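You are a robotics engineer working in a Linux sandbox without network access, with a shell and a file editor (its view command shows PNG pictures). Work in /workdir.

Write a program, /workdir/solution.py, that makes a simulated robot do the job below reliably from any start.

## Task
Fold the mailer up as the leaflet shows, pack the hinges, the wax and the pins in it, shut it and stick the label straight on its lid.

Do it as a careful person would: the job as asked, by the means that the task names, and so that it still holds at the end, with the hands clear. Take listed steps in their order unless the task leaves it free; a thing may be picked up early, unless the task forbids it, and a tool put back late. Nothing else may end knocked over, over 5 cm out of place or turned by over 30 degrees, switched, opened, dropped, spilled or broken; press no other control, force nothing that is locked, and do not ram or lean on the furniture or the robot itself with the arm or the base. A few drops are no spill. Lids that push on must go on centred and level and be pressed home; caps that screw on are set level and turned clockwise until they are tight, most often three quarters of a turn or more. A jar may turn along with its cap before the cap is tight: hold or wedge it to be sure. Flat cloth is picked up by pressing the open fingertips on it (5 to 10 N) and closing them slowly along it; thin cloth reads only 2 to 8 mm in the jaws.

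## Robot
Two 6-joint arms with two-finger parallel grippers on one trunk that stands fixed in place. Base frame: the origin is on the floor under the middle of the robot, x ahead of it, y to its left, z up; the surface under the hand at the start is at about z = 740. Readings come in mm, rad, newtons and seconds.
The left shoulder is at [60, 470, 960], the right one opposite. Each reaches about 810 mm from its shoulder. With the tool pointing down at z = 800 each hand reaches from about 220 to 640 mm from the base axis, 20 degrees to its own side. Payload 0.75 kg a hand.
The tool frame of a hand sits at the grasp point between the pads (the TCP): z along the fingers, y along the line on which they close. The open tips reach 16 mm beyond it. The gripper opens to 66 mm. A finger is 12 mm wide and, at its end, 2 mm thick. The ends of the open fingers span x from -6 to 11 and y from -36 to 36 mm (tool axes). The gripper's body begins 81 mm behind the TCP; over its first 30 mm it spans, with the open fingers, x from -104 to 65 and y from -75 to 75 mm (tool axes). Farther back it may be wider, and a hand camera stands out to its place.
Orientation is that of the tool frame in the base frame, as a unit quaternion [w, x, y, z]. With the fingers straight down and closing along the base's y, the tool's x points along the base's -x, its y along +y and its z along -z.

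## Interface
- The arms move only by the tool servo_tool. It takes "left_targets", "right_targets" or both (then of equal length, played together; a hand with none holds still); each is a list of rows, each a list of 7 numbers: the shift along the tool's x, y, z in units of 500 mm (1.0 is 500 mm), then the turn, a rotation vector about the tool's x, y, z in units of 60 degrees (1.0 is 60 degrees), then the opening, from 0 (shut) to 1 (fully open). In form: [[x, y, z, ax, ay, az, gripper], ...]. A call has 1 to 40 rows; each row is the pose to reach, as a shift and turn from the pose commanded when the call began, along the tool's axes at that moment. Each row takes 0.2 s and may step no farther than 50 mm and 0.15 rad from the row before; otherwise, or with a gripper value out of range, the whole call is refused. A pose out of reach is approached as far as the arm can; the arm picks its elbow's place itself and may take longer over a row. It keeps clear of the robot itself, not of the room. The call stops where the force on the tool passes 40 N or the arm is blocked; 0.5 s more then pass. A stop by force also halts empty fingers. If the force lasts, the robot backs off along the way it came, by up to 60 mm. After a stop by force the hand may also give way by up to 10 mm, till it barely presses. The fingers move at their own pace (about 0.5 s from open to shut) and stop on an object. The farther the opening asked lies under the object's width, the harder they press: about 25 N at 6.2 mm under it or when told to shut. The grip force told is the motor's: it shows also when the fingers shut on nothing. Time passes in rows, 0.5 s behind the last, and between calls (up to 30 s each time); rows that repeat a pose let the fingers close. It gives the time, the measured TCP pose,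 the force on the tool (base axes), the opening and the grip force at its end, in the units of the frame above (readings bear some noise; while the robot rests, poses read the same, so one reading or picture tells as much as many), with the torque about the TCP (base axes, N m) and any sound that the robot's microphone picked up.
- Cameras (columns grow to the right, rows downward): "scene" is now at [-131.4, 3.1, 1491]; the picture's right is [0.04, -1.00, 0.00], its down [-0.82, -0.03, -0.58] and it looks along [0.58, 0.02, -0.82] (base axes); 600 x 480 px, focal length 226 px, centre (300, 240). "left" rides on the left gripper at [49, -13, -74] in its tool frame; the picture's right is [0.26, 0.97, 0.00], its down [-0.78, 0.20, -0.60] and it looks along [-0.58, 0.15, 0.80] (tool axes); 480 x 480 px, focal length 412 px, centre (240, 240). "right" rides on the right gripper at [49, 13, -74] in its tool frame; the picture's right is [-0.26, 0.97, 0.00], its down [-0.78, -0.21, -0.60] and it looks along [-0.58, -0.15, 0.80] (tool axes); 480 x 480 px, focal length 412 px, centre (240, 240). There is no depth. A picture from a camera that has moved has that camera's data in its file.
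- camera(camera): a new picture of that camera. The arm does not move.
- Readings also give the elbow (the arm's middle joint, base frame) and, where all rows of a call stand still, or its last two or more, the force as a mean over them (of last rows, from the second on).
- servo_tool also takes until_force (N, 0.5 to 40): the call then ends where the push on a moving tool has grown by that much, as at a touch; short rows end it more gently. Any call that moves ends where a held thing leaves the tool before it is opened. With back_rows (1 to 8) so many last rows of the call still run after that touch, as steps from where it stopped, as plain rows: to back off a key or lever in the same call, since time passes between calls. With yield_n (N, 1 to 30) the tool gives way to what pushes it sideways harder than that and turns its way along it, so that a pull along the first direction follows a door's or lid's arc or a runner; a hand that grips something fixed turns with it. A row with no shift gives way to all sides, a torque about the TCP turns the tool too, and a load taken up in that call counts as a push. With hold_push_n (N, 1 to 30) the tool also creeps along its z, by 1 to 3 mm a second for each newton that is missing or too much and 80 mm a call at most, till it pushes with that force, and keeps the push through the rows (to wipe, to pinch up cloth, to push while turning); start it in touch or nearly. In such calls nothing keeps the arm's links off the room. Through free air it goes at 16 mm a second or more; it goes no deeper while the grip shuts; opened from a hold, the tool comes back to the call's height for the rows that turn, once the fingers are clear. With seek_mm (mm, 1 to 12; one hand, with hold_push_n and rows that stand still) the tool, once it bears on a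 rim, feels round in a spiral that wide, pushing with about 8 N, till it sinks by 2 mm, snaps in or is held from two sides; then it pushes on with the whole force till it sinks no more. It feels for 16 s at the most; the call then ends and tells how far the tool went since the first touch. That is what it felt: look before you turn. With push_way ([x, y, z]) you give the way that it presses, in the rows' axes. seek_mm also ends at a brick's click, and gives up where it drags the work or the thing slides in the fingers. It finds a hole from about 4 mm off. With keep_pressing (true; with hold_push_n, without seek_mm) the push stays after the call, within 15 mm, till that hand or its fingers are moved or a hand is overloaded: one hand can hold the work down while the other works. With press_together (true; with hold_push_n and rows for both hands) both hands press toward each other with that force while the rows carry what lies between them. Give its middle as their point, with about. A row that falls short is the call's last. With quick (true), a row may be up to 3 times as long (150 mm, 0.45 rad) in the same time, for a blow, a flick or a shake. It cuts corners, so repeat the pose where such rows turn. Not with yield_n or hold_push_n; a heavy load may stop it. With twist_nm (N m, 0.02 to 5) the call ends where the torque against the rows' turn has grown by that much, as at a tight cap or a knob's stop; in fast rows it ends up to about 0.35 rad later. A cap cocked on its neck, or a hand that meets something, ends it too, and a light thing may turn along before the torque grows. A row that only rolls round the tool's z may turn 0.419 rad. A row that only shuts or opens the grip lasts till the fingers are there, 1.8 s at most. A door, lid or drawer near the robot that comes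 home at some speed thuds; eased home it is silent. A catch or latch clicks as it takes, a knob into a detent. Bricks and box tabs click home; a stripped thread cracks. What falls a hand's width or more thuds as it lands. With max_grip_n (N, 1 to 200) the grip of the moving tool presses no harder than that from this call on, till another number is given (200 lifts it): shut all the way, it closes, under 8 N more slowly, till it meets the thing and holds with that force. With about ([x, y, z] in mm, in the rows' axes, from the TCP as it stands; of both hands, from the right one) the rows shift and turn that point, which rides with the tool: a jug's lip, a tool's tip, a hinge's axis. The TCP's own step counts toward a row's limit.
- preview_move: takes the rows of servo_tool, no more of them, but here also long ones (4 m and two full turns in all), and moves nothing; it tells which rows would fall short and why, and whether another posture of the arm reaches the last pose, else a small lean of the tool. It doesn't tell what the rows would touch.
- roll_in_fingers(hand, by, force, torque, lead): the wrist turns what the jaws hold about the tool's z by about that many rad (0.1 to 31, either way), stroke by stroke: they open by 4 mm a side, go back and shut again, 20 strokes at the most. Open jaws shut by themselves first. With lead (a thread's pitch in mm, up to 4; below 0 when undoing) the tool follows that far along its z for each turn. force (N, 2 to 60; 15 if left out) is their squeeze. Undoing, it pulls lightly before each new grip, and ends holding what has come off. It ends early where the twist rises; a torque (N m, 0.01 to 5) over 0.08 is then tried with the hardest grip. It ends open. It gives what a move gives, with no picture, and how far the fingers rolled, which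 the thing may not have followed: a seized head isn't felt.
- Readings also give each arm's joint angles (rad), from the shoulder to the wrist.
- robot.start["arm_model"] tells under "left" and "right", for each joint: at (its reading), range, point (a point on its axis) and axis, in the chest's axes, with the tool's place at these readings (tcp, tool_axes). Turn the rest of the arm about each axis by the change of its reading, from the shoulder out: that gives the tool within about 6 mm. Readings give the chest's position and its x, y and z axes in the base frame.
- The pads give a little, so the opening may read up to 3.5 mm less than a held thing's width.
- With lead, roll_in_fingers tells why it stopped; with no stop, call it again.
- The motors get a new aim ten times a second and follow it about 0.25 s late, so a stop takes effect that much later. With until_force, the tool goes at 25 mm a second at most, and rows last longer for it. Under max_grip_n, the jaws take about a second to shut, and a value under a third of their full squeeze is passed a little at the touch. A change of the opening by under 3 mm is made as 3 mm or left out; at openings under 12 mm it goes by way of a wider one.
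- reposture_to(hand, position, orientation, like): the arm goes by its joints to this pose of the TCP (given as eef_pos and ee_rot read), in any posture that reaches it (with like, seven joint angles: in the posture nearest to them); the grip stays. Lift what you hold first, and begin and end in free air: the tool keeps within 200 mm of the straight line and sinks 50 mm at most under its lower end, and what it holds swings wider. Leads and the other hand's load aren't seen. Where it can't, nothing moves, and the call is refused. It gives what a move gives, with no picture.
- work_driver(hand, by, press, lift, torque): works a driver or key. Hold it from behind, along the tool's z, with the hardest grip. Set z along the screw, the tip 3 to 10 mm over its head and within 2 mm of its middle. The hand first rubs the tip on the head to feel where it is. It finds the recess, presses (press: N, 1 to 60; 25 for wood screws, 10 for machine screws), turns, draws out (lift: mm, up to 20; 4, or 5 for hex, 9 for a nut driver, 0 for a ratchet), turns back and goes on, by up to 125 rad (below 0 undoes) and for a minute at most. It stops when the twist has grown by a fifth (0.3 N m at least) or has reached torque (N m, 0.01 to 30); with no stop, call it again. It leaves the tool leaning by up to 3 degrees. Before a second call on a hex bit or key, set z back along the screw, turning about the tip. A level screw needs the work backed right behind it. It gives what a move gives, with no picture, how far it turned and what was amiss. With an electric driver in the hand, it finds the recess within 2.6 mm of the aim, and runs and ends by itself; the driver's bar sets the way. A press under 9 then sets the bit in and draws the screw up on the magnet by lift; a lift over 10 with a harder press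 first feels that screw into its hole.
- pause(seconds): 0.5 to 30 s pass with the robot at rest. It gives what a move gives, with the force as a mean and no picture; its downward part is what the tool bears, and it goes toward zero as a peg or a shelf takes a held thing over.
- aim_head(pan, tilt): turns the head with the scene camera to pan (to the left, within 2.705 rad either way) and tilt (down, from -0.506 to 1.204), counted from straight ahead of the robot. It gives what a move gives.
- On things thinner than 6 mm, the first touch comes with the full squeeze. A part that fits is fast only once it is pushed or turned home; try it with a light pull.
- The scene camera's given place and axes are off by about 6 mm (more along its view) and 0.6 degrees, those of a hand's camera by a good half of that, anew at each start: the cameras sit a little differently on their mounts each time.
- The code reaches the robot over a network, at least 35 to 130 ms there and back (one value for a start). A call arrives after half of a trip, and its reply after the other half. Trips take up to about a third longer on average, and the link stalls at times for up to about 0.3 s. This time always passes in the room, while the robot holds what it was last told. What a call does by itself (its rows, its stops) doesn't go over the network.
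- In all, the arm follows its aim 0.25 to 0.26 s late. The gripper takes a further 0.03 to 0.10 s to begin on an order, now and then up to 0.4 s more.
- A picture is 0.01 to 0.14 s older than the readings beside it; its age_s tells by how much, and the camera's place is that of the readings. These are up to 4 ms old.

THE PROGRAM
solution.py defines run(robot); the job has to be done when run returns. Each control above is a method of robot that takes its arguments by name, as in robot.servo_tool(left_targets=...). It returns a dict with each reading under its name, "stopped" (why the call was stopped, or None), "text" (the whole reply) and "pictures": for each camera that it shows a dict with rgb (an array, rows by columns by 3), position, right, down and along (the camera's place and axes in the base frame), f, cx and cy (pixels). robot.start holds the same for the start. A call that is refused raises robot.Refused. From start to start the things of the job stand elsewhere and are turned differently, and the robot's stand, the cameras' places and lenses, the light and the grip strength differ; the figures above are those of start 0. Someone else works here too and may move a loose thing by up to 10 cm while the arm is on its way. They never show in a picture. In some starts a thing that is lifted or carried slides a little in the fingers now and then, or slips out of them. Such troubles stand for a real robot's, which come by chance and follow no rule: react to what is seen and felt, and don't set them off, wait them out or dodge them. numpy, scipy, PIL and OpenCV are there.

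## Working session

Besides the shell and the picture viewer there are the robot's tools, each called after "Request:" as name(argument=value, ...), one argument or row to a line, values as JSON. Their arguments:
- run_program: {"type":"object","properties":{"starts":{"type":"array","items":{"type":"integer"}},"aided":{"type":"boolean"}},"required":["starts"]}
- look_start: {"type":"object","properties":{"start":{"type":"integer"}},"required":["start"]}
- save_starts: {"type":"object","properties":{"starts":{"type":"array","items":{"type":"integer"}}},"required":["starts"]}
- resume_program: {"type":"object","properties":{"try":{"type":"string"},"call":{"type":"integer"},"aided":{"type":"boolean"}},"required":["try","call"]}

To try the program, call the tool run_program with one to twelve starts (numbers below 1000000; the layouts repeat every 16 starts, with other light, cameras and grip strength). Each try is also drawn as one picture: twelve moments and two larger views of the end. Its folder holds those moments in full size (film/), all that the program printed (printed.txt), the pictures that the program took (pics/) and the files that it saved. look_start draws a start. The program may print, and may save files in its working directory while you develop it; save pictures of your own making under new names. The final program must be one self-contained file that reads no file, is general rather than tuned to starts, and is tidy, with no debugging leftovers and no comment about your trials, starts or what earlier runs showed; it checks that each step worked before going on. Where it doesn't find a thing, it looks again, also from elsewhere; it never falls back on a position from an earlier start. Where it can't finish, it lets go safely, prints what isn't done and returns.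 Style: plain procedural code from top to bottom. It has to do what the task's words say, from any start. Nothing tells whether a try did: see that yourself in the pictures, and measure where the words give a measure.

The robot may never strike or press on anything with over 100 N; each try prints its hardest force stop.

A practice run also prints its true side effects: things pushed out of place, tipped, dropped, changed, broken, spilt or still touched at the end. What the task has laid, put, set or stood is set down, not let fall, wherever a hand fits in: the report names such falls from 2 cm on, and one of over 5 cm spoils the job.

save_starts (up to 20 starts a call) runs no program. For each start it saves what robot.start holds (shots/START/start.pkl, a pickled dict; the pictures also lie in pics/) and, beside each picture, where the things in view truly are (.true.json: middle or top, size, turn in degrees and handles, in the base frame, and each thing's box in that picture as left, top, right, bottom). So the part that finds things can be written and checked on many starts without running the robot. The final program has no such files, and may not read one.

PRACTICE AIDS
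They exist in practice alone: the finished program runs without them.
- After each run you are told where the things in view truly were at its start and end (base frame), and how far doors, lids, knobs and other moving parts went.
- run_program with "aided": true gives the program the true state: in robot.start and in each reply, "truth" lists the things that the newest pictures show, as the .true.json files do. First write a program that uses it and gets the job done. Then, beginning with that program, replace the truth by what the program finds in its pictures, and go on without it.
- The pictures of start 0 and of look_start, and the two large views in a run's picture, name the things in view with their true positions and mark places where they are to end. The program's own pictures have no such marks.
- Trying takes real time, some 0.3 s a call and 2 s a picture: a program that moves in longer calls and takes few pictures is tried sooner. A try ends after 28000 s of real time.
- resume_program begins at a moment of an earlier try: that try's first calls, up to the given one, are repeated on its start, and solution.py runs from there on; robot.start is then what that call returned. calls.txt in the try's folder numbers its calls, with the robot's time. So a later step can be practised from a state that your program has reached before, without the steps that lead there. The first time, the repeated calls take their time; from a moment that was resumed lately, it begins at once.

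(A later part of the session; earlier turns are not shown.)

```bash
cd /workdir; cat dev/p5_plan.py dev/p6_jobs.py
```

```text
def lean(azimuth, elevation, roll, tilt=0.0):
    """The tool with its body toward an azimuth, at an elevation; roll 0 has the camera on top; tilt tips it toward the mailer's front."""
    back, e = rot_z(np.radians(azimuth))[:, 0], np.radians(elevation)
    return turn([1, 0, 0], tilt) @ frame(-np.cos(e) * back - np.sin(e) * UP, np.cos(e) * UP - np.sin(e) * back) @ rot_z(np.radians(roll))


def room(points, box=None):
    """Way points given in the mailer's frame (from the middle of its floor's card), as way points of the room."""
    M, origin = placed('floor', box)
    return [(origin + M @ p, M @ R, grip, M @ push, tool_point) for p, R, grip, push, tool_point in points]


def height_at(points, heights):
    column, row = np.moveaxis(np.round(cells(points)).astype(int), -1, 0)
    return heights[np.clip(row, 0, heights.shape[0] - 1), np.clip(column, 0, heights.shape[1] - 1)]


def strain(h, p, R, load=0.0, heights=True):
    """For runs of poses (along the last axis): how near they come to the arm's limits. Under 1 they are in easy reach and clear of things."""
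    q = ik(h, p, R) - S['cal'][h][:6]
    wrist = p - 200 * R[..., 2] - shoulder(h)
    over = [(np.hypot(wrist[..., 0], wrist[..., 1]) - 500) / (80 + 0.25 * np.minimum(wrist[..., 2] + 15, 0)), (np.linalg.norm(wrist, axis=-1) - 530) / 60,
            (q[..., 2] - 2.3) / 0.5, (np.abs(q[..., 3]) - 1.5) / 1.2, (q[..., 4] - 1.6) / 0.45, (0.8 - q[..., 4]) / 0.55, (np.abs(q[..., 5]) - 2.2) / 0.65]
    over.append(load * np.abs(np.cross(wrist, R[..., 2])[..., 2]) / np.hypot(wrist[..., 0], wrist[..., 1]) / 8)
    body = p[..., None, :] + np.vstack([BODY, TIP]) @ R.swapaxes(-1, -2)
    things = height_at(body, S['bulk'])
    things = things * (heights | (things > 40))
    hits = ((things > 0) & (body[..., 2] < TABLE + 1.1 * things + 6)) | ((body[..., 0] < 200) & (body[..., 2] < 858))
    worst = np.maximum(np.max(over, 0), 9 * hits.any(-1)).max(-1)
    return np.maximum(worst, 9 * (np.abs(np.diff(q, axis=-2)) > 2.5).any((-1, -2)))


def strain_at(h, points, places):
    """The strain of way points in the mailer's frame, with the mailer at each of the places (x, y, yaw)."""
    M, origin = rot_z(places[:, 2])[:, None], np.c_[places[:, :2], np.full(len(places), TABLE + 1.5)][:, None]
    p, R = np.array([point[0] for point in points]), np.array([point[1] for point in points])
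    return strain(h, origin + (M @ p[..., None])[..., 0], M @ R, np.array([20.0 * (point[3][2] < -15) for point in points]))


def here():
    return np.array([[S['box'][k] for k in ('x', 'y', 'yaw')]])


def other(h):
    return HANDS[h == 'left']


def best_ways(job, places):
    """A job lists, for the working hand and then for the helping one, the ways it could go. Gives, for each working hand, the strains of all ways."""
    barred, job = (other(job[-1]), job[:-1]) if job[-1] in HANDS else (None, job)
    wrists = [np.mean([p - 200 * R[:, 2] for way in ways for p, R, *_ in way], 0) for ways in job]
    apart = (rot_z(places[:, 2]) @ (wrists[0] - wrists[-1]))[:, 1]
    return {h: [np.array([strain_at(hand, way, places) for way in ways]) + 9 * ((apart * SIDE[h] < -90) | (h == barred)) for hand, ways in zip((h, other(h)), job)] for h in HANDS}


def job_strain(job, places):
    return np.min([np.max([part.min(0) for part in parts], 0) for parts in best_ways(job, places).values()], 0)


def choose(job):
    """The working hand and the easiest way for each hand, with the mailer where it is."""
    table = best_ways(job, here())
    h = min(HANDS, key=lambda hand: max(part.min() for part in table[hand]))
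    return [h] + [ways[part.argmin()] for ways, part in zip(job, table[h])]


GRID = np.stack(np.meshgrid(np.arange(245, 530, 15.0), np.arange(-105, 316, 15.0), np.radians(np.arange(-180, 180, 7.5)), indexing='ij'), -1)


def crowding(places):
    """For the mailer at each place: 0 where it is free, 1 where it would nudge a small box, more where it may not go."""
    points = rims(at_origin(S['box']))[0][::5]
    points = points @ rot_z(places[:, 2]).swapaxes(1, 2) + np.c_[places[:, :2], np.zeros(len(places))][:, None]
    things = height_at(points, S['heights'])
    things = np.where(points[..., 2] < TABLE + things + 8, things, 0).max(1)
    floor_edge = places[:, 0] - 98 * np.abs(np.cos(places[:, 2])) - 54 * np.abs(np.sin(places[:, 2]))
    return np.where((things > 40) | (points[..., 0] < np.where(points[..., 2] > TABLE + 60, 210, 140)).any(1) | (floor_edge < S['edge'] + 10), 100, things > 0)


def route(jobs, count):
    """A way over the table to a place where the first job, and if it can be the next ones too, can be done with ease."""
    places = GRID.reshape(-1, 3)
    toll = 1 + 12 * crowding(places).reshape(GRID.shape[:3])
    gap = GRID - here()[0]
    cost = np.where(np.hypot(np.hypot(gap[..., 0], gap[..., 1]) / 15, wrap(gap[..., 2]) / np.radians(7.5)) < 1.3, 0, np.inf)
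    steps = [step for step in np.ndindex(3, 3, 3) if step != (1, 1, 1)]
    for _ in range(60):
        padded = np.pad(np.pad(cost, ((1, 1), (1, 1), (0, 0)), constant_values=np.inf), ((0, 0), (0, 0), (1, 1)), 'wrap')
        options = [padded[i:, j:, k:][:cost.shape[0], :cost.shape[1], :cost.shape[2]] + toll * np.linalg.norm([i - 1, j - 1, k - 1]) for i, j, k in steps]
        cost = np.minimum(cost, np.min(options, 0))
    came = np.argmin(options, 0)
    open_places = np.flatnonzero((toll.ravel() < 100) & (cost.ravel() < 1000))
    first = np.max([job_strain(job, places[open_places]) for job in jobs[:count]], 0)
    open_places, first = open_places[first < 1], first[first < 1]
    if not len(first):
        raise Failed('there is no free place on the table for the next step')
    score, going = cost.ravel()[open_places] * 0.5 + 10 * (toll.ravel()[open_places] > 1) + 40 * first ** 2, np.ones(len(first), bool)
    for job in jobs[count:]:
        going &= job_strain(job, places[open_places]) < 0.8
        score -= 10 * going
    node, path = np.array(np.unravel_index(open_places[score.argmin()], cost.shape)), []
    while not path or cost[last] > 0:
        last = tuple(node)
        path.insert(0, GRID[last])
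        node = (node + steps[came[last]] - 1) % cost.shape


AZIMUTH = {'front': -90, 'tuck': 90, '-': 180, '+': 0}
ROLLS = (90, -90)


def pad(R, toward, width=66.0):
    """The tip of the finger that lies toward a direction."""
    return np.array([2.0, np.sign(R[:, 1] @ toward) * width / 2, 16.0])


def polar(radius, degrees, across=0.0):
    z = (radius + 1j * across) * np.exp(1j * np.radians(degrees))
    return np.array([z.real, z.imag])


def by_crease(panel, along):
    """A function that gives the point so far out and up from a crease that lies flat, in the mailer's frame."""
    _, point, way, _ = PANELS[panel]
    start = np.array([point[0] + along * abs(way[1]), point[1] + along * abs(way[0]), 0.0])
    return lambda out, up: start + out * np.array([*way, 0.0]) + up * UP


def pinch_ways(panel):
    """One fingertip on the card inside the crease, the other beyond the flap's edge; then the hand tips over."""
    azimuth, ways = AZIMUTH.get(panel, AZIMUTH.get(panel[-1])), []
    for along in {'front': (-70, -30, 30, 70), 'tuck': (-45, 0, 45)}.get(panel, (-5,)):
        foot = by_crease(panel, along)(PANELS[panel][3] - 62.5, 1.5)
        for roll in ROLLS:
            poses = [lean(azimuth, elevation, roll) for elevation in (87, 107, 125)]
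            ways.append([at(foot, R, pad(poses[0], -rot_z(np.radians(azimuth))[:, 0]), push=-20 * UP) for R in poses])
    return ways


def scoop(point, edge):
    """The fingertips come down beside a lifted edge and slip under it."""
    return [(point(out, up), np.zeros(3)) for out, up in ((edge + 14, 10), (edge + 4, 2.5), (edge - 8, 2.5))]


def behind(point, lengths, angles, force):
    """The place at the back of the last of a chain of panels, and a push square to that panel."""
    place = sum(polar(length, angle) for length, angle in zip(lengths, angles)) + polar(0, angles[-1], -3.5)
    return point(*place), point(*polar(0, angles[-1], force)) - point(0, 0)


def front_ways(u):
    point = by_crease('front', u)
    path = scoop(point, polar(55, S['box']['front'])[0]) + [behind(point, [r], [a], 5) for r, a in ((45, 25), (43, 45), (43, 70), (43, 95), (43, 120), (44, 137), (45, 148))]
    return [[at(p, lean(azimuth, 48, roll), grip=0, push=push) for p, push in path] for roll in ROLLS for azimuth in (-90, -110, -70)]


def back_ways():
    """One stroke raises wall and lid by the tuck flap; a second one goes in under the lid and folds the wall itself."""
    point = by_crease('back', 0)
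    first = scoop(point, 159.5 + polar(48.5, S['box']['tuck'])[0])
    first += [behind(point, (55, 104.5, reach), angles, 1) for reach, *angles in ((36, 5, 9, 34), (33, 13, 22, 51), (30, 29, 43, 76), (29, 49, 65, 98), (29, 69, 88, 122), (29, 88, 108, 142))]
    second = [(point(*place), np.zeros(3)) for place in (polar(188, 85), polar(192, 55), (160, 70), (125, 26), (60, 26))]
    second += [behind(point, [r], [a], force) for r, a, force in ((40, 60, 2), (44, 90, 5), (46, 110, 5), (46, 128, 6), (47, 140, 8), (47, 150, 9))]
    return [[at(p, lean(azimuth, e, roll), grip=0, push=push) for path, e in ((first, 47), (second, 38)) for p, push in path] for roll in ROLLS for azimuth in (90, 70, 110)]


def hold_ways(spots, width=0.0, height=1.5):
    """Fingertips on the card at (u, v), with the hand at an azimuth and elevation, in one of some rolls."""
    ways = []
    for u, v, azimuth, elevation, rolls in spots:
        for roll in rolls:
            R = lean(azimuth, elevation, roll)
            lowest = np.array([8.0 if R[2, 0] < -0.05 else -4.0 if R[2, 0] > 0.05 else 2.0, -2 * np.sign(np.round(R[2, 1], 1)), 16.0])
            ways.append([at([u, v, height], R, lowest, width / 66)])
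    return ways


def back_job():
    low, high = (hold_ways([(0, -38, azimuth, elevation, ROLLS) for azimuth in (-90, -75, -105)]) for elevation in (52, 72))
    return [back_ways(), [a + b for a, b in zip(low, high)]]


def front_job():
    return [front_ways(45), hold_ways([(-62, 21, 195, 65, [-90]), (-62, 16, 180, 74, [-90])])]


def ear_ways(ear):
    """The shut fingertips come in from the side behind an ear, and sweep it round over the floor."""
    sign, fore, now = 1 if ear[-1] == '+' else -1, 1 if ear.startswith('back') else -1, S['box'][ear]
    path = [(85, now - 12, 0), (39, now - 28, 0)] + [(37 - angle / 50, angle, 1.7) for angle in np.linspace(now + 5, 152, 7)]
    ways = []
    for roll in (90 * sign, 180, -90 * sign)[:3 if fore > 0 else 2]:
        ways.append([])
        for radius, angle, force in path:
            (out, inward), push = polar(radius, angle, -5), polar(0, angle, force)
            swing = np.interp(angle, (0, 152), (-10, 18))
            ways[-1].append(at([sign * (95 + out), fore * (54 - inward), 20], lean(90 - sign * (90 + fore * swing), 43, roll), grip=0, push=[sign * push[0], -fore * push[1], 0]))
    return ways


def side_holds(end):
    sign = 1 if end == '+' else -1
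    return hold_ways([(-sign * 40, v, 90 + sign * (90 + swing), 77, (0, -90 * sign)) for v, swing in ((-10, 0), (-5, 25))])


def ear_job(ear):
    return [ear_ways(ear), side_holds(ear[-1])]


def square_ways():
    """The open fingertips on the top edges of the two ears of one end."""
    return [[at([95 * sign, 0, 50], lean(azimuth, elevation, roll), grip=1)] for sign in (-1, 1) for azimuth, elevation in ((0, 90), (0, 76), (180, 76)) for roll in (0, 180)]


def roll_ways(end):
    """The shut fingertips lift the side and roll it over the ears, till the finger's sloping face lies across its ridge."""
    point, top, inner = by_crease('outer' + end, 24), S['box']['top' + end], S['box']['inner' + end]
    # Angles of outer wall, top and inner wall; the fingertip's reach up the inner wall and its push; the hand's elevation.
    stages = [(5, top + 5, inner + 10, 42, 1, 48), (14, top + 12, inner + 19, 38, 1, 48), (32, top + 12, inner + 20, 31, 1, 46), (56, top + 8, inner + 14, 24, 1, 42),
              (75, 8, 28, 18, 1.5, 38), (88, 12, 34, 15, 2, 35), (90, 25, 45, 15, 4, 32), (90, 42, 52, 15, 6, 30)]
    path = [(*place, 48) for place in scoop(point, 62 + polar(52, top + inner)[0])]
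    path += [(*behind(point, (55, 7, stage[3]), np.cumsum(stage[:3]), stage[4]), stage[5]) for stage in stages]
    path.append((point(-20, 58), point(-4, -13) - point(0, 0), 30))
    return [[at(p, lean(AZIMUTH[end], elevation, roll), grip=0, push=push) for p, push, elevation in path] for roll in ROLLS]


def squeeze_ways(end):
    """The helping hand first holds the floor. Then its lower finger pushes the inner wall down, and the upper one hooks over the ridge."""
    sign, point = 1 if end == '+' else -1, by_crease('outer' + end, -24)
    # The lower fingertip's place, the opening, and the push outward and upward.
    stages = [((-75, 72), 0, (0, 0)), ((-85, 60), 66, (0, 0)), ((-48, 58), 66, (0, 0)), ((-46, 40), 66, (0, -0.5)), ((-37, 27), 66, (1.5, -1.5)),
              ((-28, 22), 42, (1, -3)), ((-8.5, 21), 28, (0, -5))]
    R = lean(90 + sign * 90, 54, -90 * sign)
    path = [at(point(*place), R, pad(R, -UP, width), width / 66, point(*push) - point(0, 0)) for place, width, push in stages]
    return [hold_ways([(-sign * 32, -14, 90 + sign * 90, 74, [-90 * sign])])[0] + path]


def roll_job(end):
    return [roll_ways(end), squeeze_ways(end)]


def on_card(panel, u, v, w=0.0, **angles):
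    """A point of a panel in the mailer's frame, and the panel's axes, with some panels at other angles than now."""
    M, p = placed(panel, dict(at_origin(S['box']), **angles))
    return p + M @ [u, v, w] - UP * (TABLE + 1.5), M


def wing_ways(end):
    """The jaws take a wing by its upper corner and turn it about its crease. Then they go round wing and lid and squeeze the fold shut."""
    sign, wing, box, ways = 1 if end == '+' else -1, 'wing' + end, S['box'], []
    # The front fingertip out from the crease, up the blank and off the lid; the opening.
    squeeze = [(40, 234, 31, 50), (36, 178, 31, 50), (16, 178, 29, 42), (0, 178, 28, 32), (-11, 178, 26, 29), (-19, 178, 22, 24), (-24, 178, 16, 16)]
    for first_pitch in (0, 25):
        for finger in (1, -1):
            ways.append([])
            for t in np.linspace(0, 1, 7):
                p, M = on_card(wing, sign * 120, 178, lid=box['lid'] + t * (-38 - box['lid']), **{wing: box[wing] + t * (120 - box[wing])})
                pitch = np.radians(first_pitch + t * (24 - first_pitch))
                z = -M @ [sign * np.sin(pitch), np.cos(pitch), 0]
                ways[-1].append(at(p, frame(z, np.cross(finger * M[:, 2], z)), grip=0))
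            for out, v, w, width in squeeze:
                p, M = on_card('lid', sign * (87 + out), v, w, lid=-38)
                R = frame(-M[:, 1], np.cross(finger * M[:, 2], -M[:, 1]))
                ways[-1].append(at(p, R, pad(R, M[:, 2], width), width / 66))
    return ways


def wing_job(end):
    return [wing_ways(end), hold_ways([(0, -12, -90, 60, [0]), (0, -10, -75, 64, [0]), (0, -10, -105, 64, [0])], 66, 27)]


def tuck_job():
    """The jaws take the tuck flap by its edge and turn it about its crease; then they carry the lid forward."""
    box, ways = S['box'], []
    stages = np.vstack([np.linspace((box['lid'], box['tuck']), (-38, 108), 7), np.linspace((-25, 95), (22, 52), 5)])
    for u, pitch in ((0, 0), (-25, -30), (25, 30)):
        for finger in (1, -1):
            ways.append([])
            for lid, tuck in stages:
                p, M = on_card('tuck', u, 242, lid=lid, tuck=tuck)
                z = -M @ [np.sin(np.radians(pitch)), np.cos(np.radians(pitch)), 0]
                ways[-1].append(at(p, frame(z, np.cross(finger * M[:, 2], z)), grip=0, push=-2 * UP))
    return [ways]


def cradle_ways():
    """One open finger stands behind the back wall; the hand rocks about it, so that the other finger brings the lid down."""
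    heel, ways = np.array([0.0, 56.5, 43.0]), []
    for finger in (1, -1):
        for tilt in (0, -20, 20, -35, 35):
            ways.append([])
            for lid in (53, 60, 66, 72, 81, 90):
                line = on_card('lid', 0, 109, -2, lid=lid)[0] + np.arange(40, 70, 0.5)[:, None] * on_card('lid', 0, 0, lid=lid)[1][:, 1] - heel
                across = unit(line[np.abs(np.linalg.norm(line, axis=1) - 66).argmin()])
                z = turn(across, tilt) @ np.cross([1, 0, 0], across)
                R = frame(z, np.cross(finger * across, z))
                ways[-1].append(at(heel, R, np.array([2 - 5 * np.sign(np.round(R[2, 0], 1)), -33.0 * finger, 16]), 1))
    return ways


def shut_job(lid=5, tuck=62):
    """The shut fingertips bear the lid down by its tuck flap. Once the other hand has the lid, they push the flap under it and behind the front wall."""
    lid = min(lid, 50)
    # Angles of lid and flap, the fingertips' place on the flap and off it, and the hand's elevation.
    stages = [(lid, tuck, 228, -24, 66 - lid / 3)] + [(a, tuck + (a - lid) / 8, 228, -3, 66 - a / 3) for a in np.linspace(lid, 50, 4)]
    stages += [(53, tuck, 244, -9, 44), (53, max(tuck, 85), 244, -2.5, 38)] + [(a, b, v, -2.5, 36) for a, b, v in ((53, 100, 244), (53, 115, 244), (60, 114, 243), (66, 112, 240), (71, 108, 238))]
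    return [[[at(on_card('tuck', 0, v, w, lid=a, tuck=b)[0], lean(azimuth, elevation, roll), grip=0) for a, b, v, w, elevation in stages]
             for azimuth in (-90, -65, -115) for roll in (0, 90, -90, 180)], cradle_ways()]


def lid_press_ways():
    path = [(on_card('lid', 0, 198, w, lid=lid)[0], -force * UP) for lid, w, force in ((66, -25, 0), (70, -2, 1), (80, -2, 4), (90, -2, 8))]
    return [[at(p, lean(azimuth, elevation, roll), grip=0, push=push) for p, push in path] for azimuth in (-90, -45, -135) for elevation in (75, 55) for roll in (0, 90, -90)]


def turning_holds(sense):
    """One fingertip pins the card; the other stands on the table behind an edge and pushes it round."""
    box, ways = S['box'], []
    holds = [((125, -39), (190, -59))] + [((-128, -18), (-152, -79))] * (abs(box['front']) < 45)
    holds += [((-125, 39), (-190, 59)), ((68, 168), (92, 230)), ((-57, 181), (-119, 206))] * (box['back'] < 20)
    for pin, pusher in holds:
        pin, pusher = np.array([pin[0] * sense, pin[1], 1.5]), np.array([pusher[0] * sense, pusher[1], -1.5])
        across = unit(pusher - pin)
        for finger in (-1, 1):
            for tilt in (0, -22, 22):
                R = turn(across, tilt) @ frame(-UP + across * across[2], np.cross(finger * across, -UP))
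                ways.append([at(pin, R, np.array([2 - 6 * np.sign(np.round(R[2, 0], 1)), -34.0 * finger, 16]), 1)])
    return ways


def wall_grips():
    """The jaws round the top of the standing front wall."""
    turns = [(u, turn([0, 1, 0], pitch) @ lean(0, 90, roll)) for u in (-32, 32) for pitch in (0, -25, 25) for roll in (0, 180)]
    return [[at(spot('front', u, -90, box=at_origin(S['box'])) - UP * (TABLE + 1.5), turn([1, 0, 0], 90 - S['box']['front']) @ R, grip=0)] for u, R in turns]
```

```bash
cd /workdir; cat dev/p7_look.py dev/p8_fold.py
```

```text
def viewpoints(h, targets, distances, lowest):
    """Reachable poses of a hand, clear of everything, from which its camera looks at one of the targets; with their joint angles."""
    draw, (offset, axes) = S['dice'].uniform, S['mount'][h]
    R = np.array([lean(draw(-180, 180), draw(48, 90), draw(-180, 180)) for _ in range(1500)])
    along = R @ axes[:, 2]
    p = np.array(targets)[S['dice'].integers(len(targets), size=len(R))] - along * draw(*distances, (len(R), 1)) - R @ offset
    body = p[:, None] + np.vstack([BODY, TIP]) @ R.swapaxes(1, 2)
    clear = cKDTree(rims(S['box'])[0]).query(body)[0].min(1) > 70
    good = clear & (along[:, 2] < -np.sin(np.radians(lowest))) & (strain(h, p[:, None], R[:, None]) < 0.75) & (body[..., 2].min(1) > TABLE + 95) & (p[:, 1] * SIDE[h] > -170)
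    return p[good], R[good], ik(h, p[good], R[good])


def look_from(h, p, R):
    travel(h, at(p, R, np.zeros(3), 1), height=None)
    return look(h)


def calibrate(h, count):
    """Looks at the flat blank from many postures, and learns from that where the hand and its camera really are."""
    p, R, q = viewpoints(h, [spot('floor', u, v) for u in (-60, 0, 60) for v in (-20, 50, 120)], (230, 300), 48)
    if len(p) < count:
        raise Failed('the %s hand cannot get a good look at the mailer' % h)
    weighted, chosen = q * [2, 2, 2, 1.2, 1.5, 0.6], [int(np.argmin(R[:, 2] @ S['mount'][h][1][:, 2]))]
    while len(chosen) < count:
        chosen.append(int(np.linalg.norm(weighted[:, None] - weighted[chosen], axis=-1).min(1).argmax()))
    k, known = chosen[0], sum(fit['name'] == h for place in S['places'] for fit in place['fits'])
    while chosen:
        k = min(chosen, key=lambda i: np.abs(q[i] - q[k]).max())
        chosen.remove(k)
        view = look_from(h, p[k], R[k])
        box = S['box'] if known > 2 else dict(S['box'], **dict(zip(('x', 'y', 'yaw'), spot_mailer(view, S['box']['yaw'] + np.radians(np.arange(-12, 13, 3)))[1:])))
        fit = fit_view(view, box, (25, 15, 8, 4, 3, 3))
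        print(h, 'view', fit and (fit['good'], round(fit['share'], 2)))
        if fit and fit['good'] > 60 and fit['share'] > 0.5:
            S['places'][-1]['fits'].append(fit)
            known += 1
            if known in (1, 2, 4, 7) or not chosen:
                adjust(True)
    print('cal', adjust(True), np.degrees(S['cal'][h][:6]), S['cal'][h][6:9], S['cal'][h][12:15])


def locate(h=None):
    """Finds the mailer anew: roughly in the scene camera, then closely by a hand's camera from two sides."""
    box = S['box']
    h = h or HANDS[int(box['y'] < 0)]
    park(other(h))
    p, R, q = viewpoints(h, [spot('floor', 0, -10)], (270, 380), 58)
    new_place()
    cost = np.abs(q - S['aim'][h]).max(1)
    for _ in range(4):
        k = cost.argmin()
        cost += 4 * np.exp(-(np.linalg.norm(p - p[k], axis=1) / 90) ** 2)
        view = look_from(h, p[k], R[k])
        if not S['places'][-1]['fits']:
            score, box['x'], box['y'], box['yaw'] = spot_mailer(view, box['yaw'] + np.radians(np.arange(-24, 25, 3)))
        sync()
        fit = fit_view(view, box, (14, 8, 4, 3, 3))
        if fit and fit['good'] > 50 and fit['share'] > 0.4:
            S['places'][-1]['fits'].append(fit)
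            rms = adjust(False)
            b = true_box(); print('seen', np.array([box['x'] - b['x'], box['y'] - b['y'], np.degrees(wrap(box['yaw'] - b['yaw']))]), fit['good'], round(fit['share'], 2), round(rms, 2))
            if len(S['places'][-1]['fits']) == 2:
                return
    raise Failed('the mailer cannot be seen well enough')


def with_push(point, push):
    return (*point[:3], np.asarray(push, float), point[4])


def with_grip(point, width):
    return (*point[:2], width / 66, *point[3:])


def shifted(point, shift):
    return (point[0] + shift, *point[1:])


def backed(point, distance):
    return shifted(point, -distance * point[1][:, 2])


def press_on(h, point, force=12):
    travel(h, shifted(point, 60 * UP), shifted(point, 10 * UP))
    settle(h)
    move(h, point, with_push(point, -force * UP), step=5)


def lift_off(h, height=90):
    """Takes the push off where the hand has got to, and lifts it."""
    p, R = true_fk(h, joints(h))
    move(h, at(p + 4 * UP, R, np.zeros(3)), at(p + height * UP, R, np.zeros(3)), step=20)


def slide(path):
    """Slides the mailer along the path, as far as one hold of one hand will take it."""
    path, standing = np.vstack([here(), path[1:]]), S['box']['front'] > 60
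    spins = np.sign(np.round(wrap(np.diff(path[:, 2], prepend=path[0, 2])) / 0.2))
    holds = [(0, wall_grips())] if standing else [(0, hold_ways([(u, -8, -90, 80, (0, 180)) for u in (-28, 0, 28)], 66)), (1, turning_holds(1)), (-1, turning_holds(-1))]
    best = (0,)
    for sense, ways in holds:
        count = np.argmax(np.r_[(spins != 0) & (spins != sense) & (not standing), True])
        for h in HANDS:
            for way in ways:
                points = [room(way, dict(S['box'], x=x, y=y, yaw=yaw))[0] for x, y, yaw in path[:count]]
                p, R = np.array([point[0] for point in points]), np.array([point[1] for point in points])
                strains = [strain(h, p[:n + 1], R[:n + 1]) for n in range(count)]
                n = sum(s < 0.97 for s in strains)
                best = max(best, (n, -abs(sense) - strains[n - 1], h, points[:n]), key=lambda option: option[:2])
    if best[0] < 2:
        raise Failed('no hand can slide the mailer on')
    n, _, h, points = best
    park(other(h))
    if standing:
        travel(h, with_grip(backed(points[0], 45), 36), with_grip(points[0], 36))
        settle(h)
        jaws(h, 0, 15)
        move(h, *points[1:], step=12)
        settle(h)
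        jaws(h, 36)
    else:
        press_on(h, points[0], 16)
        pulls = [b[0] - a[0] for a, b in zip(points, points[1:])]
        move(h, *[with_push(point, 8 * pull / max(np.linalg.norm(pull), 8) - 16 * UP) for point, pull in zip(points[1:], pulls)], step=9)
    brief(h, 'slid %d/%d' % (n, len(path)))
    lift_off(h)
    S['box'].update(zip(('x', 'y', 'yaw'), path[n - 1]))
    locate(h)
    return n == len(path)


def bring(jobs, count=1):
    """Sees to it that the mailer lies where the first of the jobs can be done."""
    there = True
    for _ in range(10):
        if max(job_strain(job, here())[0] for job in jobs[:count]) < (0.93 if there else 0.6):
            return choose(jobs[0])
        for h in HANDS:
            park(h)
        map_things(look('scene'))
        path = route(jobs, count)
        print('route', len(path), path[-1] * [1, 1, 57.3])
        there = len(path) < 2 or slide(path)
    raise Failed('the mailer could not be brought to a place for the next step')


def pinch_up(h, way):
    """Pinches a flat flap's edge against the card, and tips the hand so that the edge lifts and stays a little raised."""
    (p, R0, _, _, tip), _, (_, R1, _, _, _) = room(way)
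    foot, spin, sag = p + R0 @ tip, logm(R0.T @ R1) / 38, S['sag'][h]

    def tipped(degrees, width, grip, force=20):
        return at(foot, R0 @ expm(spin * degrees), tip * [1, width / 66, 1], grip / 66, -force * UP)

    park(other(h))
    travel(h, shifted(tipped(0, 66, 66, 0), 8 * UP))
    settle(h)
    move(h, tipped(0, 66, 66, 0), tipped(0, 66, 66), step=4, max_grip_n=10)
    S['sag'][h] = sag + (joints(h) - S['aim'][h]) * [0, 0, 0, 1, 0, 0]
    for _ in range(4):
        move(h, tipped(0, 63, 53))
        if S['reply'][h + '_gripper_force'] > 7:
            break
    w = S['reply'][h + '_gripper_width'] + 1.5
    move(h, *[tipped(a, w, w - 8) for a in (1, 2, 3, 4, 6, 9, 13, 17)], tipped(23, w - 1, w - 8), tipped(38, w - 2, w - 8, 16))
    held = S['reply'][h + '_gripper_force'] > 2.5
    wait(6 if held else 0.5)
    brief(h, 'pinch')
    move(h, tipped(38, w - 2, w + 2, 6))
    S['sag'][h] = sag
    lift_off(h, 60)
    return held


def stroke(h, points, most=0, show=0):
    """Follows the way points, and pushes harder, up to a force, till the last one is reached."""
    move(h, *points[:len(points) - show], step=9) if show < len(points) else None
    for k, p in enumerate(points[max(len(points) - show, 0):]):
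        move(h, p, step=9); truth(); brief(h, k, p[4])
    p, R, _, push, tip = points[-1]
    force = np.linalg.norm(push)
    while force < most:
        short = unit(push) @ (p + R @ tip - where(h, tip))
        if short < 1:
            break
        give = np.sum((unit(push) @ jacobian(h, S['aim'][h], tip)[:3]) ** 2 / STIFFNESS) / 1000
        force = min(force + max(1.3 * short / give, most / 10), most)
        move(h, with_push(points[-1], unit(push) * force))
    truth(); brief(h, 'end %.1f N' % force, tip)


def firmly(goals, most=14, tries=4):
    """Takes hands to their way points against a springy load: what a hand falls short, it makes up by pushing, up to a force."""
    pushes = {h: S['push'][h] for h in goals}
    for _ in range(tries):
        together({h: [with_push(goals[h], pushes[h])] for h in goals}, step=5)
        worst = 0
        for h, (p, R, _, _, tip) in goals.items():
            short, J = p + R @ tip - where(h, tip), jacobian(h, S['aim'][h], tip)[:3]
            push = pushes[h] + 800 * np.linalg.solve(J / STIFFNESS @ J.T, short)
            pushes[h], worst = push * min(1, most / np.linalg.norm(push)), max(worst, np.linalg.norm(short))
        if worst < 2.5:
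            break


def take_up(jobs):
    """Brings the mailer to its place. The other hand holds the floor down, and the working hand goes to the beginning of its way."""
    h, way, holder = bring(jobs)
    points, holder = room(way), room(holder)
    park(h)
    press_on(other(h), holder[0])
    travel(h, shifted(points[0], 15 * UP), points[0])
    settle(h)
    return h, points, holder


def draw_back(h, *points):
    move(h, *[with_push(point, (0, 0, 0)) for point in points], step=15)
    park(h)
    lift_off(other(h))
    truth(); print(state())


def fold_back():
    """Folds the back wall well past upright, since card springs back; the holding hand meanwhile bends the lid out of the way."""
    h, points, holder = take_up([back_job(), front_job()])
    stroke(h, points[1:9])
    wait(6)
    stroke(h, points[9:], 18)
    move(other(h), with_push(holder[1], -12 * UP), step=8)
    truth(); brief(other(h), 'tipped')
    wait(8)
    draw_back(h, points[16], points[13], points[12])


def fold_front():
    h, points, _ = take_up([front_job()])
    stroke(h, points[1:], 18)
    wait(8)
    draw_back(h, points[7], points[5])


def fold_ear(ear):
    h, points, _ = take_up([ear_job(ear), ear_job('front ear' + ear[-1])])
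    stroke(h, points[1:], 6)
    wait(8)
    draw_back(h, points[6], points[5], points[3])


def square_up():
    """Draws the ears of one end together, which sets the front and back walls upright."""
    h, way = bring([[square_ways()]])
    park(other(h))
    press_on(h, room(way)[0], 10)
    jaws(h, 36, 10)
    lift_off(h)
    truth(); print('squared', state())


def roll_side(end):
    """One hand rolls the side over and pins it by its ridge; the other squeezes the inner wall upright; then the ridge is pressed till the tabs click."""
    h, points, helper = take_up([roll_job(end)])
    g, ridge, inward, clicks = other(h), points[-1], -crease('outer' + end)[1], S['clicks']
    stroke(h, points[1:])
    lift_off(g, 15)
    move(g, *helper[1:4], max_grip_n=15)
    settle(g)
    stroke(g, helper[4:7])
    move(h, with_push(shifted(ridge, 14 * UP), (0, 0, 0)), step=5)
    move(g, with_grip(helper[7], 18), step=5, max_grip_n=30)
    truth(); brief(g, 'shut', helper[7][4])
    jaws(g, 0, 30)
    truth(); brief(g, 'shut', helper[7][4])
    jaws(g, 15, 6)
    truth(); brief(g, 'eased', helper[7][4])
    move(h, with_push(ridge, (0, 0, 0)), step=3)
    for force in range(8, 27, 2):
        move(h, with_push(ridge, inward - force * UP), step=5)
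        truth(); brief(h, 'press %d' % force)
        if S['clicks'] >= clicks + 2 or S['reply'][h + '_force'][2] > 31:
            break
    jaws(g, 50)
    truth(); brief(g, 'open')
    lift_off(g, 60)
    lift_off(h, 40)
    park(g)
    park(h)
    truth(); print(state())
    return S['clicks'] > clicks


def turn_flap(h, points):
    """Takes a flap of the lid in the jaws, turns it through the way points and holds it there for a while."""
    travel(h, with_push(with_grip(backed(points[0], 50), 48), 0 * UP), with_push(with_grip(points[0], 48), 0 * UP))
    settle(h)
    jaws(h, 0, 20)
    stroke(h, points[1:])
    wait(3)


def fold_wing(end):
    h, way, holder = bring([wing_job(end), wing_job('+'), tuck_job(), shut_job()])
    points = room(way)
    park(h)
    press_on(other(h), room(holder)[0])
    turn_flap(h, points[:7])
    move(h, points[5], points[4], step=12)
    jaws(h, 24)
    move(h, with_grip(backed(points[4], 55), 24), with_grip(points[7], 24), points[7], points[8], step=15)
    settle(h)
    truth(); brief(h, 'ready', points[8][4])
    stroke(h, points[9:])
    wait(5)
    stroke(h, points[12:8:-1], show=4)
    draw_back(h, points[8], points[7])


def fold_tuck():
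    h, way = bring([tuck_job(), shut_job()], 2)
    points = room(way)
    park(other(h))
    turn_flap(h, points[:7])
    stroke(h, points[7:])
    move(h, with_push(points[-1], 0 * UP))
    jaws(h, 30)
    move(h, with_push(with_grip(backed(points[-1], 55), 30), 0 * UP))
    truth(); print(state())
```

```bash
cd /workdir; cat dev/p9_pack.py dev/dbg.py dev/t0.py dev/off.py; ls runs/082_start7/pics | sort -n | tail -14
```

```text
ITEMS = {'hinges': (88, 44, 26), 'wax': (85, 36, 20), 'pins': (60, 40, 24)}


def grasps(name, place):
    """Ways to take a small box by its long sides, each with a price for being awkward."""
    x, y, yaw = place
    ways = []
    for half in (0, 180):
        for pitch in (0, -15, 15, -30, 30):
            for tilt in (0, -12, 12):
                R = rot_z(yaw + np.radians(half)) @ turn([1, 0, 0], tilt) @ turn([0, 1, 0], pitch) @ DOWN
                ways.append((at([x, y, TABLE + ITEMS[name][2] - 15 + abs(tilt) / 3], R, TIP, 1), abs(pitch) / 100 + abs(tilt) / 20))
    return ways


def easiest(h, ways):
    """Of way points with prices, the one that is cheapest once its strain is counted in."""
    strains = strain(h, np.array([[w[0], w[0] + 60 * UP] for w, _ in ways]), np.array([[w[1], w[1]] for w, _ in ways]), heights=False)
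    k = np.argmin(np.where(strains < 1, np.maximum(strains, 0.3) + [price for _, price in ways], 99))
    if strains[k] >= 1:
        raise Failed('a place is out of reach')
    return ways[k][0]


def pick(h, name):
    place = find_item(name)
    grasp = easiest(h, grasps(name, place))
    travel(h, shifted(grasp, 40 * UP))
    settle(h)
    move(h, grasp, step=10)
    settle(h)
    jaws(h, 0, 12)
    brief(h, 'picked ' + name)
    return rot_z(-place[2]) @ grasp[1], grasp[0][2] + (grasp[1] @ TIP)[2]


def set_aside(h, name, free):
    R, z = pick(h, name)
    spots = np.c_[MAP_X[free], MAP_Y[free]]
    x, y = spots[np.argmax(np.minimum(spots[:, 1], 660) - 0.4 * np.abs(spots[:, 0] - 400))]
    target = easiest(h, [(at([x, y, z], rot_z(np.radians(yaw)) @ R, TIP), abs(np.sin(np.radians(yaw)))) for yaw in range(0, 360, 15)])
    travel(h, shifted(target, 12 * UP), height=45)
    settle(h)
    move(h, target, step=5)
    jaws(h, 66)
    move(h, shifted(target, 70 * UP))
    print('put', x, y)
    return free & (np.hypot((MAP_X - x) / 125, (MAP_Y - y) / 85) > 1)


def clear_table():
    """Sets the three small boxes down at the left, so that the blank has room to turn."""
    h = 'left'
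    table, _ = table_and_card(look('scene'))
    reach = np.hypot(MAP_X - 60, MAP_Y - 470)
    free = (cv2.erode(cv2.morphologyEx(table.astype(np.uint8), cv2.MORPH_CLOSE, disk(2)), disk(14)) > 0) & (reach > 270) & (reach < 520)
    for name in sorted(ITEMS, key=lambda name: -find_item(name)[1]):
        if find_item(name)[1] < 540:
            free = set_aside(h, name, free)
    park(h)


SLOTS = {'wax': 0, 'hinges': -45, 'pins': 46}


def slot_ways(name):
    """A small box in the jaws, set down across the mailer's floor."""
    return [[at([SLOTS[name], 3, ITEMS[name][2] - 9.5], lean(-90, elevation, roll), grip=0)] for elevation, roll in ((90, 0), (80, 0), (70, 0), (70, 180))]


def pack_job():
    return [[sum(ways, []) for ways in zip(*map(slot_ways, SLOTS))], 'left']


def pack(h, name):
    x, y, yaw = find_item(name)
    options = []
    for way in slot_ways(name):
        for half in (-90, 90):
            grasp, target = at([x, y, TABLE + ITEMS[name][2] - 11], rot_z(yaw + np.radians(half)) @ way[0][1], grip=1), room(way)[0]
            options.append((max(strain(h, np.array([p, p + 80 * UP]), np.array([R, R]), heights=False) for p, R, *_ in (grasp, target)), grasp, target))
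    worst, grasp, target = min(options, key=lambda option: option[0])
    travel(h, shifted(grasp, 40 * UP))
    settle(h)
    move(h, grasp, step=10)
    settle(h)
    jaws(h, 0, 12)
    brief(h, 'picked %s %.2f' % (name, worst))
    travel(h, shifted(target, 68 * UP), height=225)
    settle(h)
    move(h, shifted(target, 30 * UP), step=10)
    settle(h)
    move(h, target, step=6)
    truth(); brief(h, 'down')
    width = ITEMS[name][1] + 4
    jaws(h, width)
    move(h, with_grip(shifted(target, 70 * UP), width), step=10)
    truth(h); t = S['T'][name]; b = true_box(); print(name, rot_z(-b['yaw']) @ (np.array(t['centre']) - [b['x'], b['y'], TABLE]), t['yaw'] - np.degrees(b['yaw']), state())


def tuck_in():
    h, way, cradle = bring([shut_job(S['box']['lid'], S['box']['tuck'])])
    g, points, cradle = other(h), room(way), room(cradle)
    park(h)
    travel(g, backed(cradle[0], 110))
    travel(h, points[0])
    settle(h)
    stroke(h, points[1:5], show=2)
    move(g, backed(cradle[0], 12), step=12)
    settle(g)
    move(g, cradle[0], step=4)
    truth(); brief(g, 'cradle', cradle[0][4])
    move(h, points[5], step=6)
    for k, (point, rest) in enumerate(zip(points[6:], cradle[:1] * 2 + cradle)):
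        firmly({h: point, g: rest}, tries=4 if k == 2 else 2)
        truth(); brief(h, k); brief(g, k, rest[4]); print(placed('floor')[0].T @ S['push'][h], placed('floor')[0].T @ S['push'][g])
    together({h: [with_push(backed(points[-1], 40), 0 * UP)], g: [with_push(cradle[3], S['push'][g] * UP)]})
    for rest in cradle[4:]:
        firmly({g: rest}, tries=2)
        truth(); brief(g, 'down', rest[4])
    move(g, backed(cradle[-1], 30))
    park(g)
    park(h)
    truth(); print(state())


def press_lid():
    h, way = choose([lid_press_ways()])
    points = room(way)
    park(other(h))
    travel(h, points[0])
    settle(h)
    stroke(h, points[1:], 20, show=3)
    lift_off(h)
    park(h)
    truth(); print(state())
import pickle
np.set_printoptions(precision=1, suppress=True, linewidth=200)
NAMES = {'front wall': 'front', 'back wall': 'back', 'lid': 'lid', 'tuck flap': 'tuck'}
for a_, b_ in (('left ', '-'), ('right ', '+')):
    NAMES.update({a_ + k: v + b_ for k, v in {'front ear': 'front ear', 'back ear': 'back ear', 'outer wall': 'outer', 'wall top': 'top', 'inner wall': 'inner', 'lid wing': 'wing'}.items()})
def note(reply):
    S.setdefault('T', {}).update({t['name']: t for t in reply.get('truth', [])})
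    if reply.get('truth'): S['fresh'] = {t['name'] for t in reply['truth']}
def true_box():
    T = S['T']; box = {k: T['mailer ' + n]['now'] if 'mailer ' + n in T else S['box'][k] for n, k in NAMES.items()}
    m = T.get('mailer')
    if m: box.update(x=m['centre'][0], y=m['centre'][1], yaw=np.radians(m['yaw']), tilt=m['tilt'])
    return box
def sync():
    S['box'].update({k: v for k, v in true_box().items() if k in PANELS})
def truth(cam='scene'):
    S['robot'].camera(camera=cam); sync()
def state():
    b = true_box()
    return '(%.0f %.0f %.0f t%d) ' % (b['x'], b['y'], np.degrees(b['yaw']), b.get('tilt', 0)) + ' '.join('%s%s%.0f' % (k.replace('front ', 'f').replace('back ', 'b'), ':' if k in [NAMES.get(n[7:]) for n in S.get('fresh', [])] else '?', b[k]) for k in PANELS if abs(b[k]) > 2.5 and (k in S.get('only', PANELS)))
def brief(h, tag='', pt=TIP):
    p, R = aimed(h); M = rot_z(S['box']['yaw'])
    print(tag, h[0], 'e', np.round(M.T @ (where(h, pt) - p - R @ pt)).astype(int), 'F', np.round(M.T @ np.array(S['reply'][h + '_force'])).astype(int), 'g', round(S['reply'][h + '_gripper_width']), round(S['reply'][h + '_gripper_force']), state())
class Counted:
    def __init__(self, robot, n): self.robot, self.n, self.start, self.Refused = robot, n, robot.start, robot.Refused
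    def __getattr__(self, name):
        def call(**k):
            self.n += 1
            r = getattr(self.robot, name)(**k)
            note(r)
            snd = [x for x in r['text'].split('\n') if 'sound' in x or 'click' in x or 'heard' in x]
            if snd: print('SOUND', snd, r.get('sound'))
            return r
        return call
def mark(name):
    pickle.dump((S['robot'].n, {k: v for k, v in S.items() if k not in ('robot', 'reply')}), open('mark_%s.pkl' % name, 'wb')); print('MARK', name, S['robot'].n)
def restore(robot, run, name):
    import glob
    n, s = pickle.load(open(glob.glob('/workdir/runs/%03d_*/mark_%s.pkl' % (run, name))[0], 'rb'))
    S.update(s, robot=Counted(robot, n), reply=robot.start); S.setdefault('unsure', set()); S.setdefault('clicks', 0); S.setdefault('bulk', np.maximum(S['heights'], cv2.dilate(S['heights'] * (S['heights'] > 40), disk(5))))
def find_item(name):
    t = S['T'][name]; return np.array([*t['centre'][:2], np.radians(t['yaw'])])
def peek(h, target, dist, azimuth, elevation):
    offset, axes = S['mount'][h]
    opts = []
    along = -np.array([np.cos(np.radians(elevation)) * np.cos(np.radians(azimuth)), np.cos(np.radians(elevation)) * np.sin(np.radians(azimuth)), np.sin(np.radians(elevation))])
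    for spin in range(0, 360, 15):
        C = frame(along, np.cross(along, UP) if elevation < 89 else [0, -1, 0]) @ rot_z(np.radians(spin))
        R = C @ axes.T; p = np.array(target) - along * dist - R @ offset
        low = (p + np.vstack([BODY, TIP]) @ R.T)[:, 2].min()
        opts.append((max(float(strain(h, p[None], R[None])), 0.7) + 9 * (low < 770) + min(spin, 360 - spin) / 1000, spin, p, R))
    s, spin, p, R = min(opts, key=lambda o: o[0]); print('peek', azimuth, elevation, round(s, 2), spin)
    if s < 1.1: return look_from(h, p, R)
def lab(tag=''):
    L = S['T']['label']; b = true_box(); print(tag, 'label' if 'label' in S['fresh'] else 'label?', rot_z(-b['yaw']) @ (np.array(L['centre']) - [b['x'], b['y'], TABLE]), round(L['yaw'] - np.degrees(b['yaw'])), L['tilt'], L['foot_top_z'], L['size'])
def run(robot):
    begin(Counted(robot, 0)); note(robot.start)
    box = S['box'] = dict({k: 0.0 for k in PANELS}, x=420., y=100., yaw=0.)
    park('right'); park('left')
    view = look('scene')
    _, box['x'], box['y'], box['yaw'] = spot_mailer(view, np.radians(np.arange(-180, 180, 4)), 400)
    new_place(); S['places'][-1]['fits'].append(fit_view(view, box, (4, 3, 2))); adjust(False)
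    map_things(view)
    for h in HANDS:
        calibrate(h, 14); park(h)
    print(here() * [1, 1, 57.3], state())
    mark('cal')
    order = ['inner-', 'inner+', 'front', 'tuck']
    for i, k in enumerate(order):
        pinch_up(*bring([[pinch_ways(x)] for x in order[i:]] + [back_job()]))
        truth(); print(k, state()); locate()
    h, way, holder = bring([back_job(), front_job()])
    mark('back')
    sweep(h, way, holder); draw_back(h); truth(); print(state())
import pickle, sys, time, json, glob
exec(open('/workdir/solution.py').read())
from PIL import Image
class Fake:
    Refused = Exception
    def __init__(s, n): s.start = pickle.load(open(f'/workdir/shots/{n}/start.pkl', 'rb')); s.pics = s.start['pictures']
    def camera(s, camera): return dict(s.start, pictures=s.pics)
def true_things(n): return {t['name']: t for c in ('left', 'right', 'scene') for t in json.load(open(f'/workdir/shots/{n}/pics/000_{c}.true.json'))['things']}
def fake_heights(n):
    begin(Fake(n)); T = S['T'] = true_things(n); m = T['mailer']
    S['box'] = dict({k: 0.0 for k in PANELS}, x=m['centre'][0], y=m['centre'][1], yaw=np.radians(m['yaw']))
    view = look('scene'); map_things(view); H = np.zeros(MAP_X.shape, np.float32)
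    def put(c, size, yaw, h):
        P = np.array([(a * size[0] / 2, b * size[1] / 2, 0) for a, b in ((1, 1), (1, -1), (-1, -1), (-1, 1))]) @ rot_z(np.radians(yaw)).T + [c[0], c[1], 0]
        cv2.fillPoly(H, [np.round(cells(P)).astype(np.int32)], h)
    table, card = table_and_card(view)
    for k in ('hinges', 'wax', 'pins'): put(T[k]['centre'], T[k]['size'], T[k]['yaw'], T[k]['size'][2])
    L = T['label']; d = rot_z(np.radians(L['yaw']))[:, 1]
    put(L['centre'] + 48 * d, (120, 118), L['yaw'], 76); put(L['centre'], (90, 70), L['yaw'], 76)
    white = cv2.morphologyEx(((from_above(view, view['light']) > 140) & ~table & ~card & (MAP_X > 560) & (H == 0)).astype(np.uint8), cv2.MORPH_OPEN, np.ones((3, 3)))
    k, lab, st, _ = cv2.connectedComponentsWithStats(white)
    for i in range(1, k):
        if st[i, 4] > 600:
            hull = cv2.convexHull(np.argwhere(lab == i)[:, ::-1].astype(np.int32)); cv2.fillPoly(H, [hull], 300)
            x0 = MAP_X[lab == i].min()
            if x0 < 800: H[(MAP_X > x0 + 10) & (MAP_Y > -50) & (MAP_Y < 300)] = 300
    S['heights'] = cv2.dilate(H, disk(2))
    return view
def draw(im, box, col):
    for k, sh in SHAPES.items():
        R, p = placed(k, box); cv2.polylines(im, [np.round(cells(np.c_[sh, np.zeros(len(sh))] @ R.T + p)).astype(np.int32)], True, col, 1)
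def montage(tiles, cols=4, name='m.png'):
    while len(tiles) % cols: tiles.append(0 * tiles[0])
    Image.fromarray(np.vstack([np.hstack(tiles[i:i + cols]) for i in range(0, len(tiles), cols)])).save('/workdir/' + name)
1013_scene.json
1013_scene.png
1015_scene.json
1015_scene.png
1017_scene.json
1017_scene.png
1018_right.json
1018_right.png
1024_right.json
1024_right.png
1025_scene.json
1025_scene.png
1028_left.json
1028_left.png
```

```bash
cd /workdir; ls runs/082_start7/pics | grep png | sort -n | tail -14; cat runs/082_start7/printed.txt | cut -c1-200; cat dev/mont.py; ls runs/082_start7 runs/082_start7/film
```

```text
994_scene.png
1004_right.png
1006_right.png
1007_scene.png
1009_scene.png
1011_scene.png
1013_scene.png
1015_scene.png
1017_scene.png
1018_right.png
1024_right.png
1025_scene.png
1028_left.png
[(np.float64(1.4870893814911488), 90), (np.float64(1.5418448911850071), -90)]
shut r e [-2 -1  0] F [-1  1  2] g 3 11 (412 -16 45 t0) lid:91 tuck:88
 label [-196.6 -205.1   76. ] -120 0 [815.0, 817.0] [90.0, 70.0, 0.0]
-31 r e [ 3 -4  6] F [11 -5 -4] g 0 33 (412 -16 45 t0) lid:91 tuck:88
 label [-196.6 -205.1   80. ] -120 0 [815.0, 826.0] [90.0, 70.0, 0.0]
-41 r e [ 2 -2  0] F [ 12  -5 -12] g 0 33 (412 -16 45 t0) lid:91 tuck:88
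 label [-207.9 -198.    81. ] -120 0 [815.0, 827.0] [90.0, 70.0, 0.0]
-56 r e [ -5   1 -10] F [  8  -3 -22] g 1 33 (412 -16 45 t0) lid:91 tuck:88
 label [-230.5 -186.7   84. ] -120 1 [816.0, 833.0] [90.0, 70.0, 0.0]
STOP stopped in row 6 (right hand): the held thing left the tool; the commanded pose is now the measured one []
-70 r e [0 0 0] F [0 0 1] g 0 26 (412 -16 45 t0) lid:91 tuck:88
 label [-265.2 -167.6   75. ] -121 0 [814.0, 816.0] [90.0, 70.0, 0.0]
-80 r e [0 1 2] F [ 1  0 -4] g 0 26 (412 -16 45 t0) lid:91 tuck:88
 label [-265.2 -167.6   75. ] -121 0 [814.0, 816.0] [90.0, 70.0, 0.0]
MARK held 933
STOP None ['right hand out of reach, approached as far as the arm can: row 1 (row 1: joint 2 at its end (1 is at the shoulder); short by 6.0 mm and 0.017 rad)']
STOP None ['right hand out of reach, approached as far as the arm can: row 1 (row 1: joint 2 at its end (1 is at the shoulder); short by 4.0 mm and 0.035 rad)']
STOP None ['right hand out of reach, approached as far as the arm can: row 1 (row 1: joint 2 at its end (1 is at the shoulder); short by 6.0 mm and 0.052 rad)']
over label [-265.2 -167.6   75. ] -121 0 [814.0, 816.0] [90.0, 70.0, 0.0]
peek 214.87984027365152 25 0.82 90
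MARK over 943
import sys
from PIL import Image, ImageDraw
import glob, os
# mont.py out cols scale flip files...
out=sys.argv[1]; cols=int(sys.argv[2]); sc=float(sys.argv[3]); flip=int(sys.argv[4]); fs=sys.argv[5:]
ims=[Image.open(f).convert('RGB') for f in fs]
ims=[im.rotate(180) if flip and 'scene' not in f else im for im,f in zip(ims,fs)]
ims=[im.resize((int(im.width*sc),int(im.height*sc)),Image.LANCZOS) for im in ims]
w=max(i.width for i in ims); h=max(i.height for i in ims)
W=Image.new('RGB',(w*cols,h*((len(ims)+cols-1)//cols)))
for i,im in enumerate(ims):
    d=ImageDraw.Draw(im); d.rectangle((0,0,90,12),fill=(0,0,0)); d.text((2,1),os.path.basename(fs[i])[:-4],fill=(255,255,0))
    W.paste(im,((i%cols)*w,(i//cols)*h))
W.save(out)
runs/082_start7:
calls.txt
film
film.png
mark_held.pkl
mark_over.pkl
pics
printed.txt
solution.py

runs/082_start7/film:
00_2087s.png
01_2087s.png
02_2108s.png
03_2108s.png
04_2110s.png
05_2111s.png
06_2113s.png
07_2116s.png
08_2119s.png
09_2119s.png
10_2138s.png
11_2152s.png
```

```bash
cd /workdir; P=runs/082_start7/pics; python dev/mont.py m.png 3 1.0 0 $P/1004_right.png $P/1006_right.png $P/1018_right.png $P/1024_right.png $P/1028_left.png $P/1013_scene.png
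```

```text
(no output)
```

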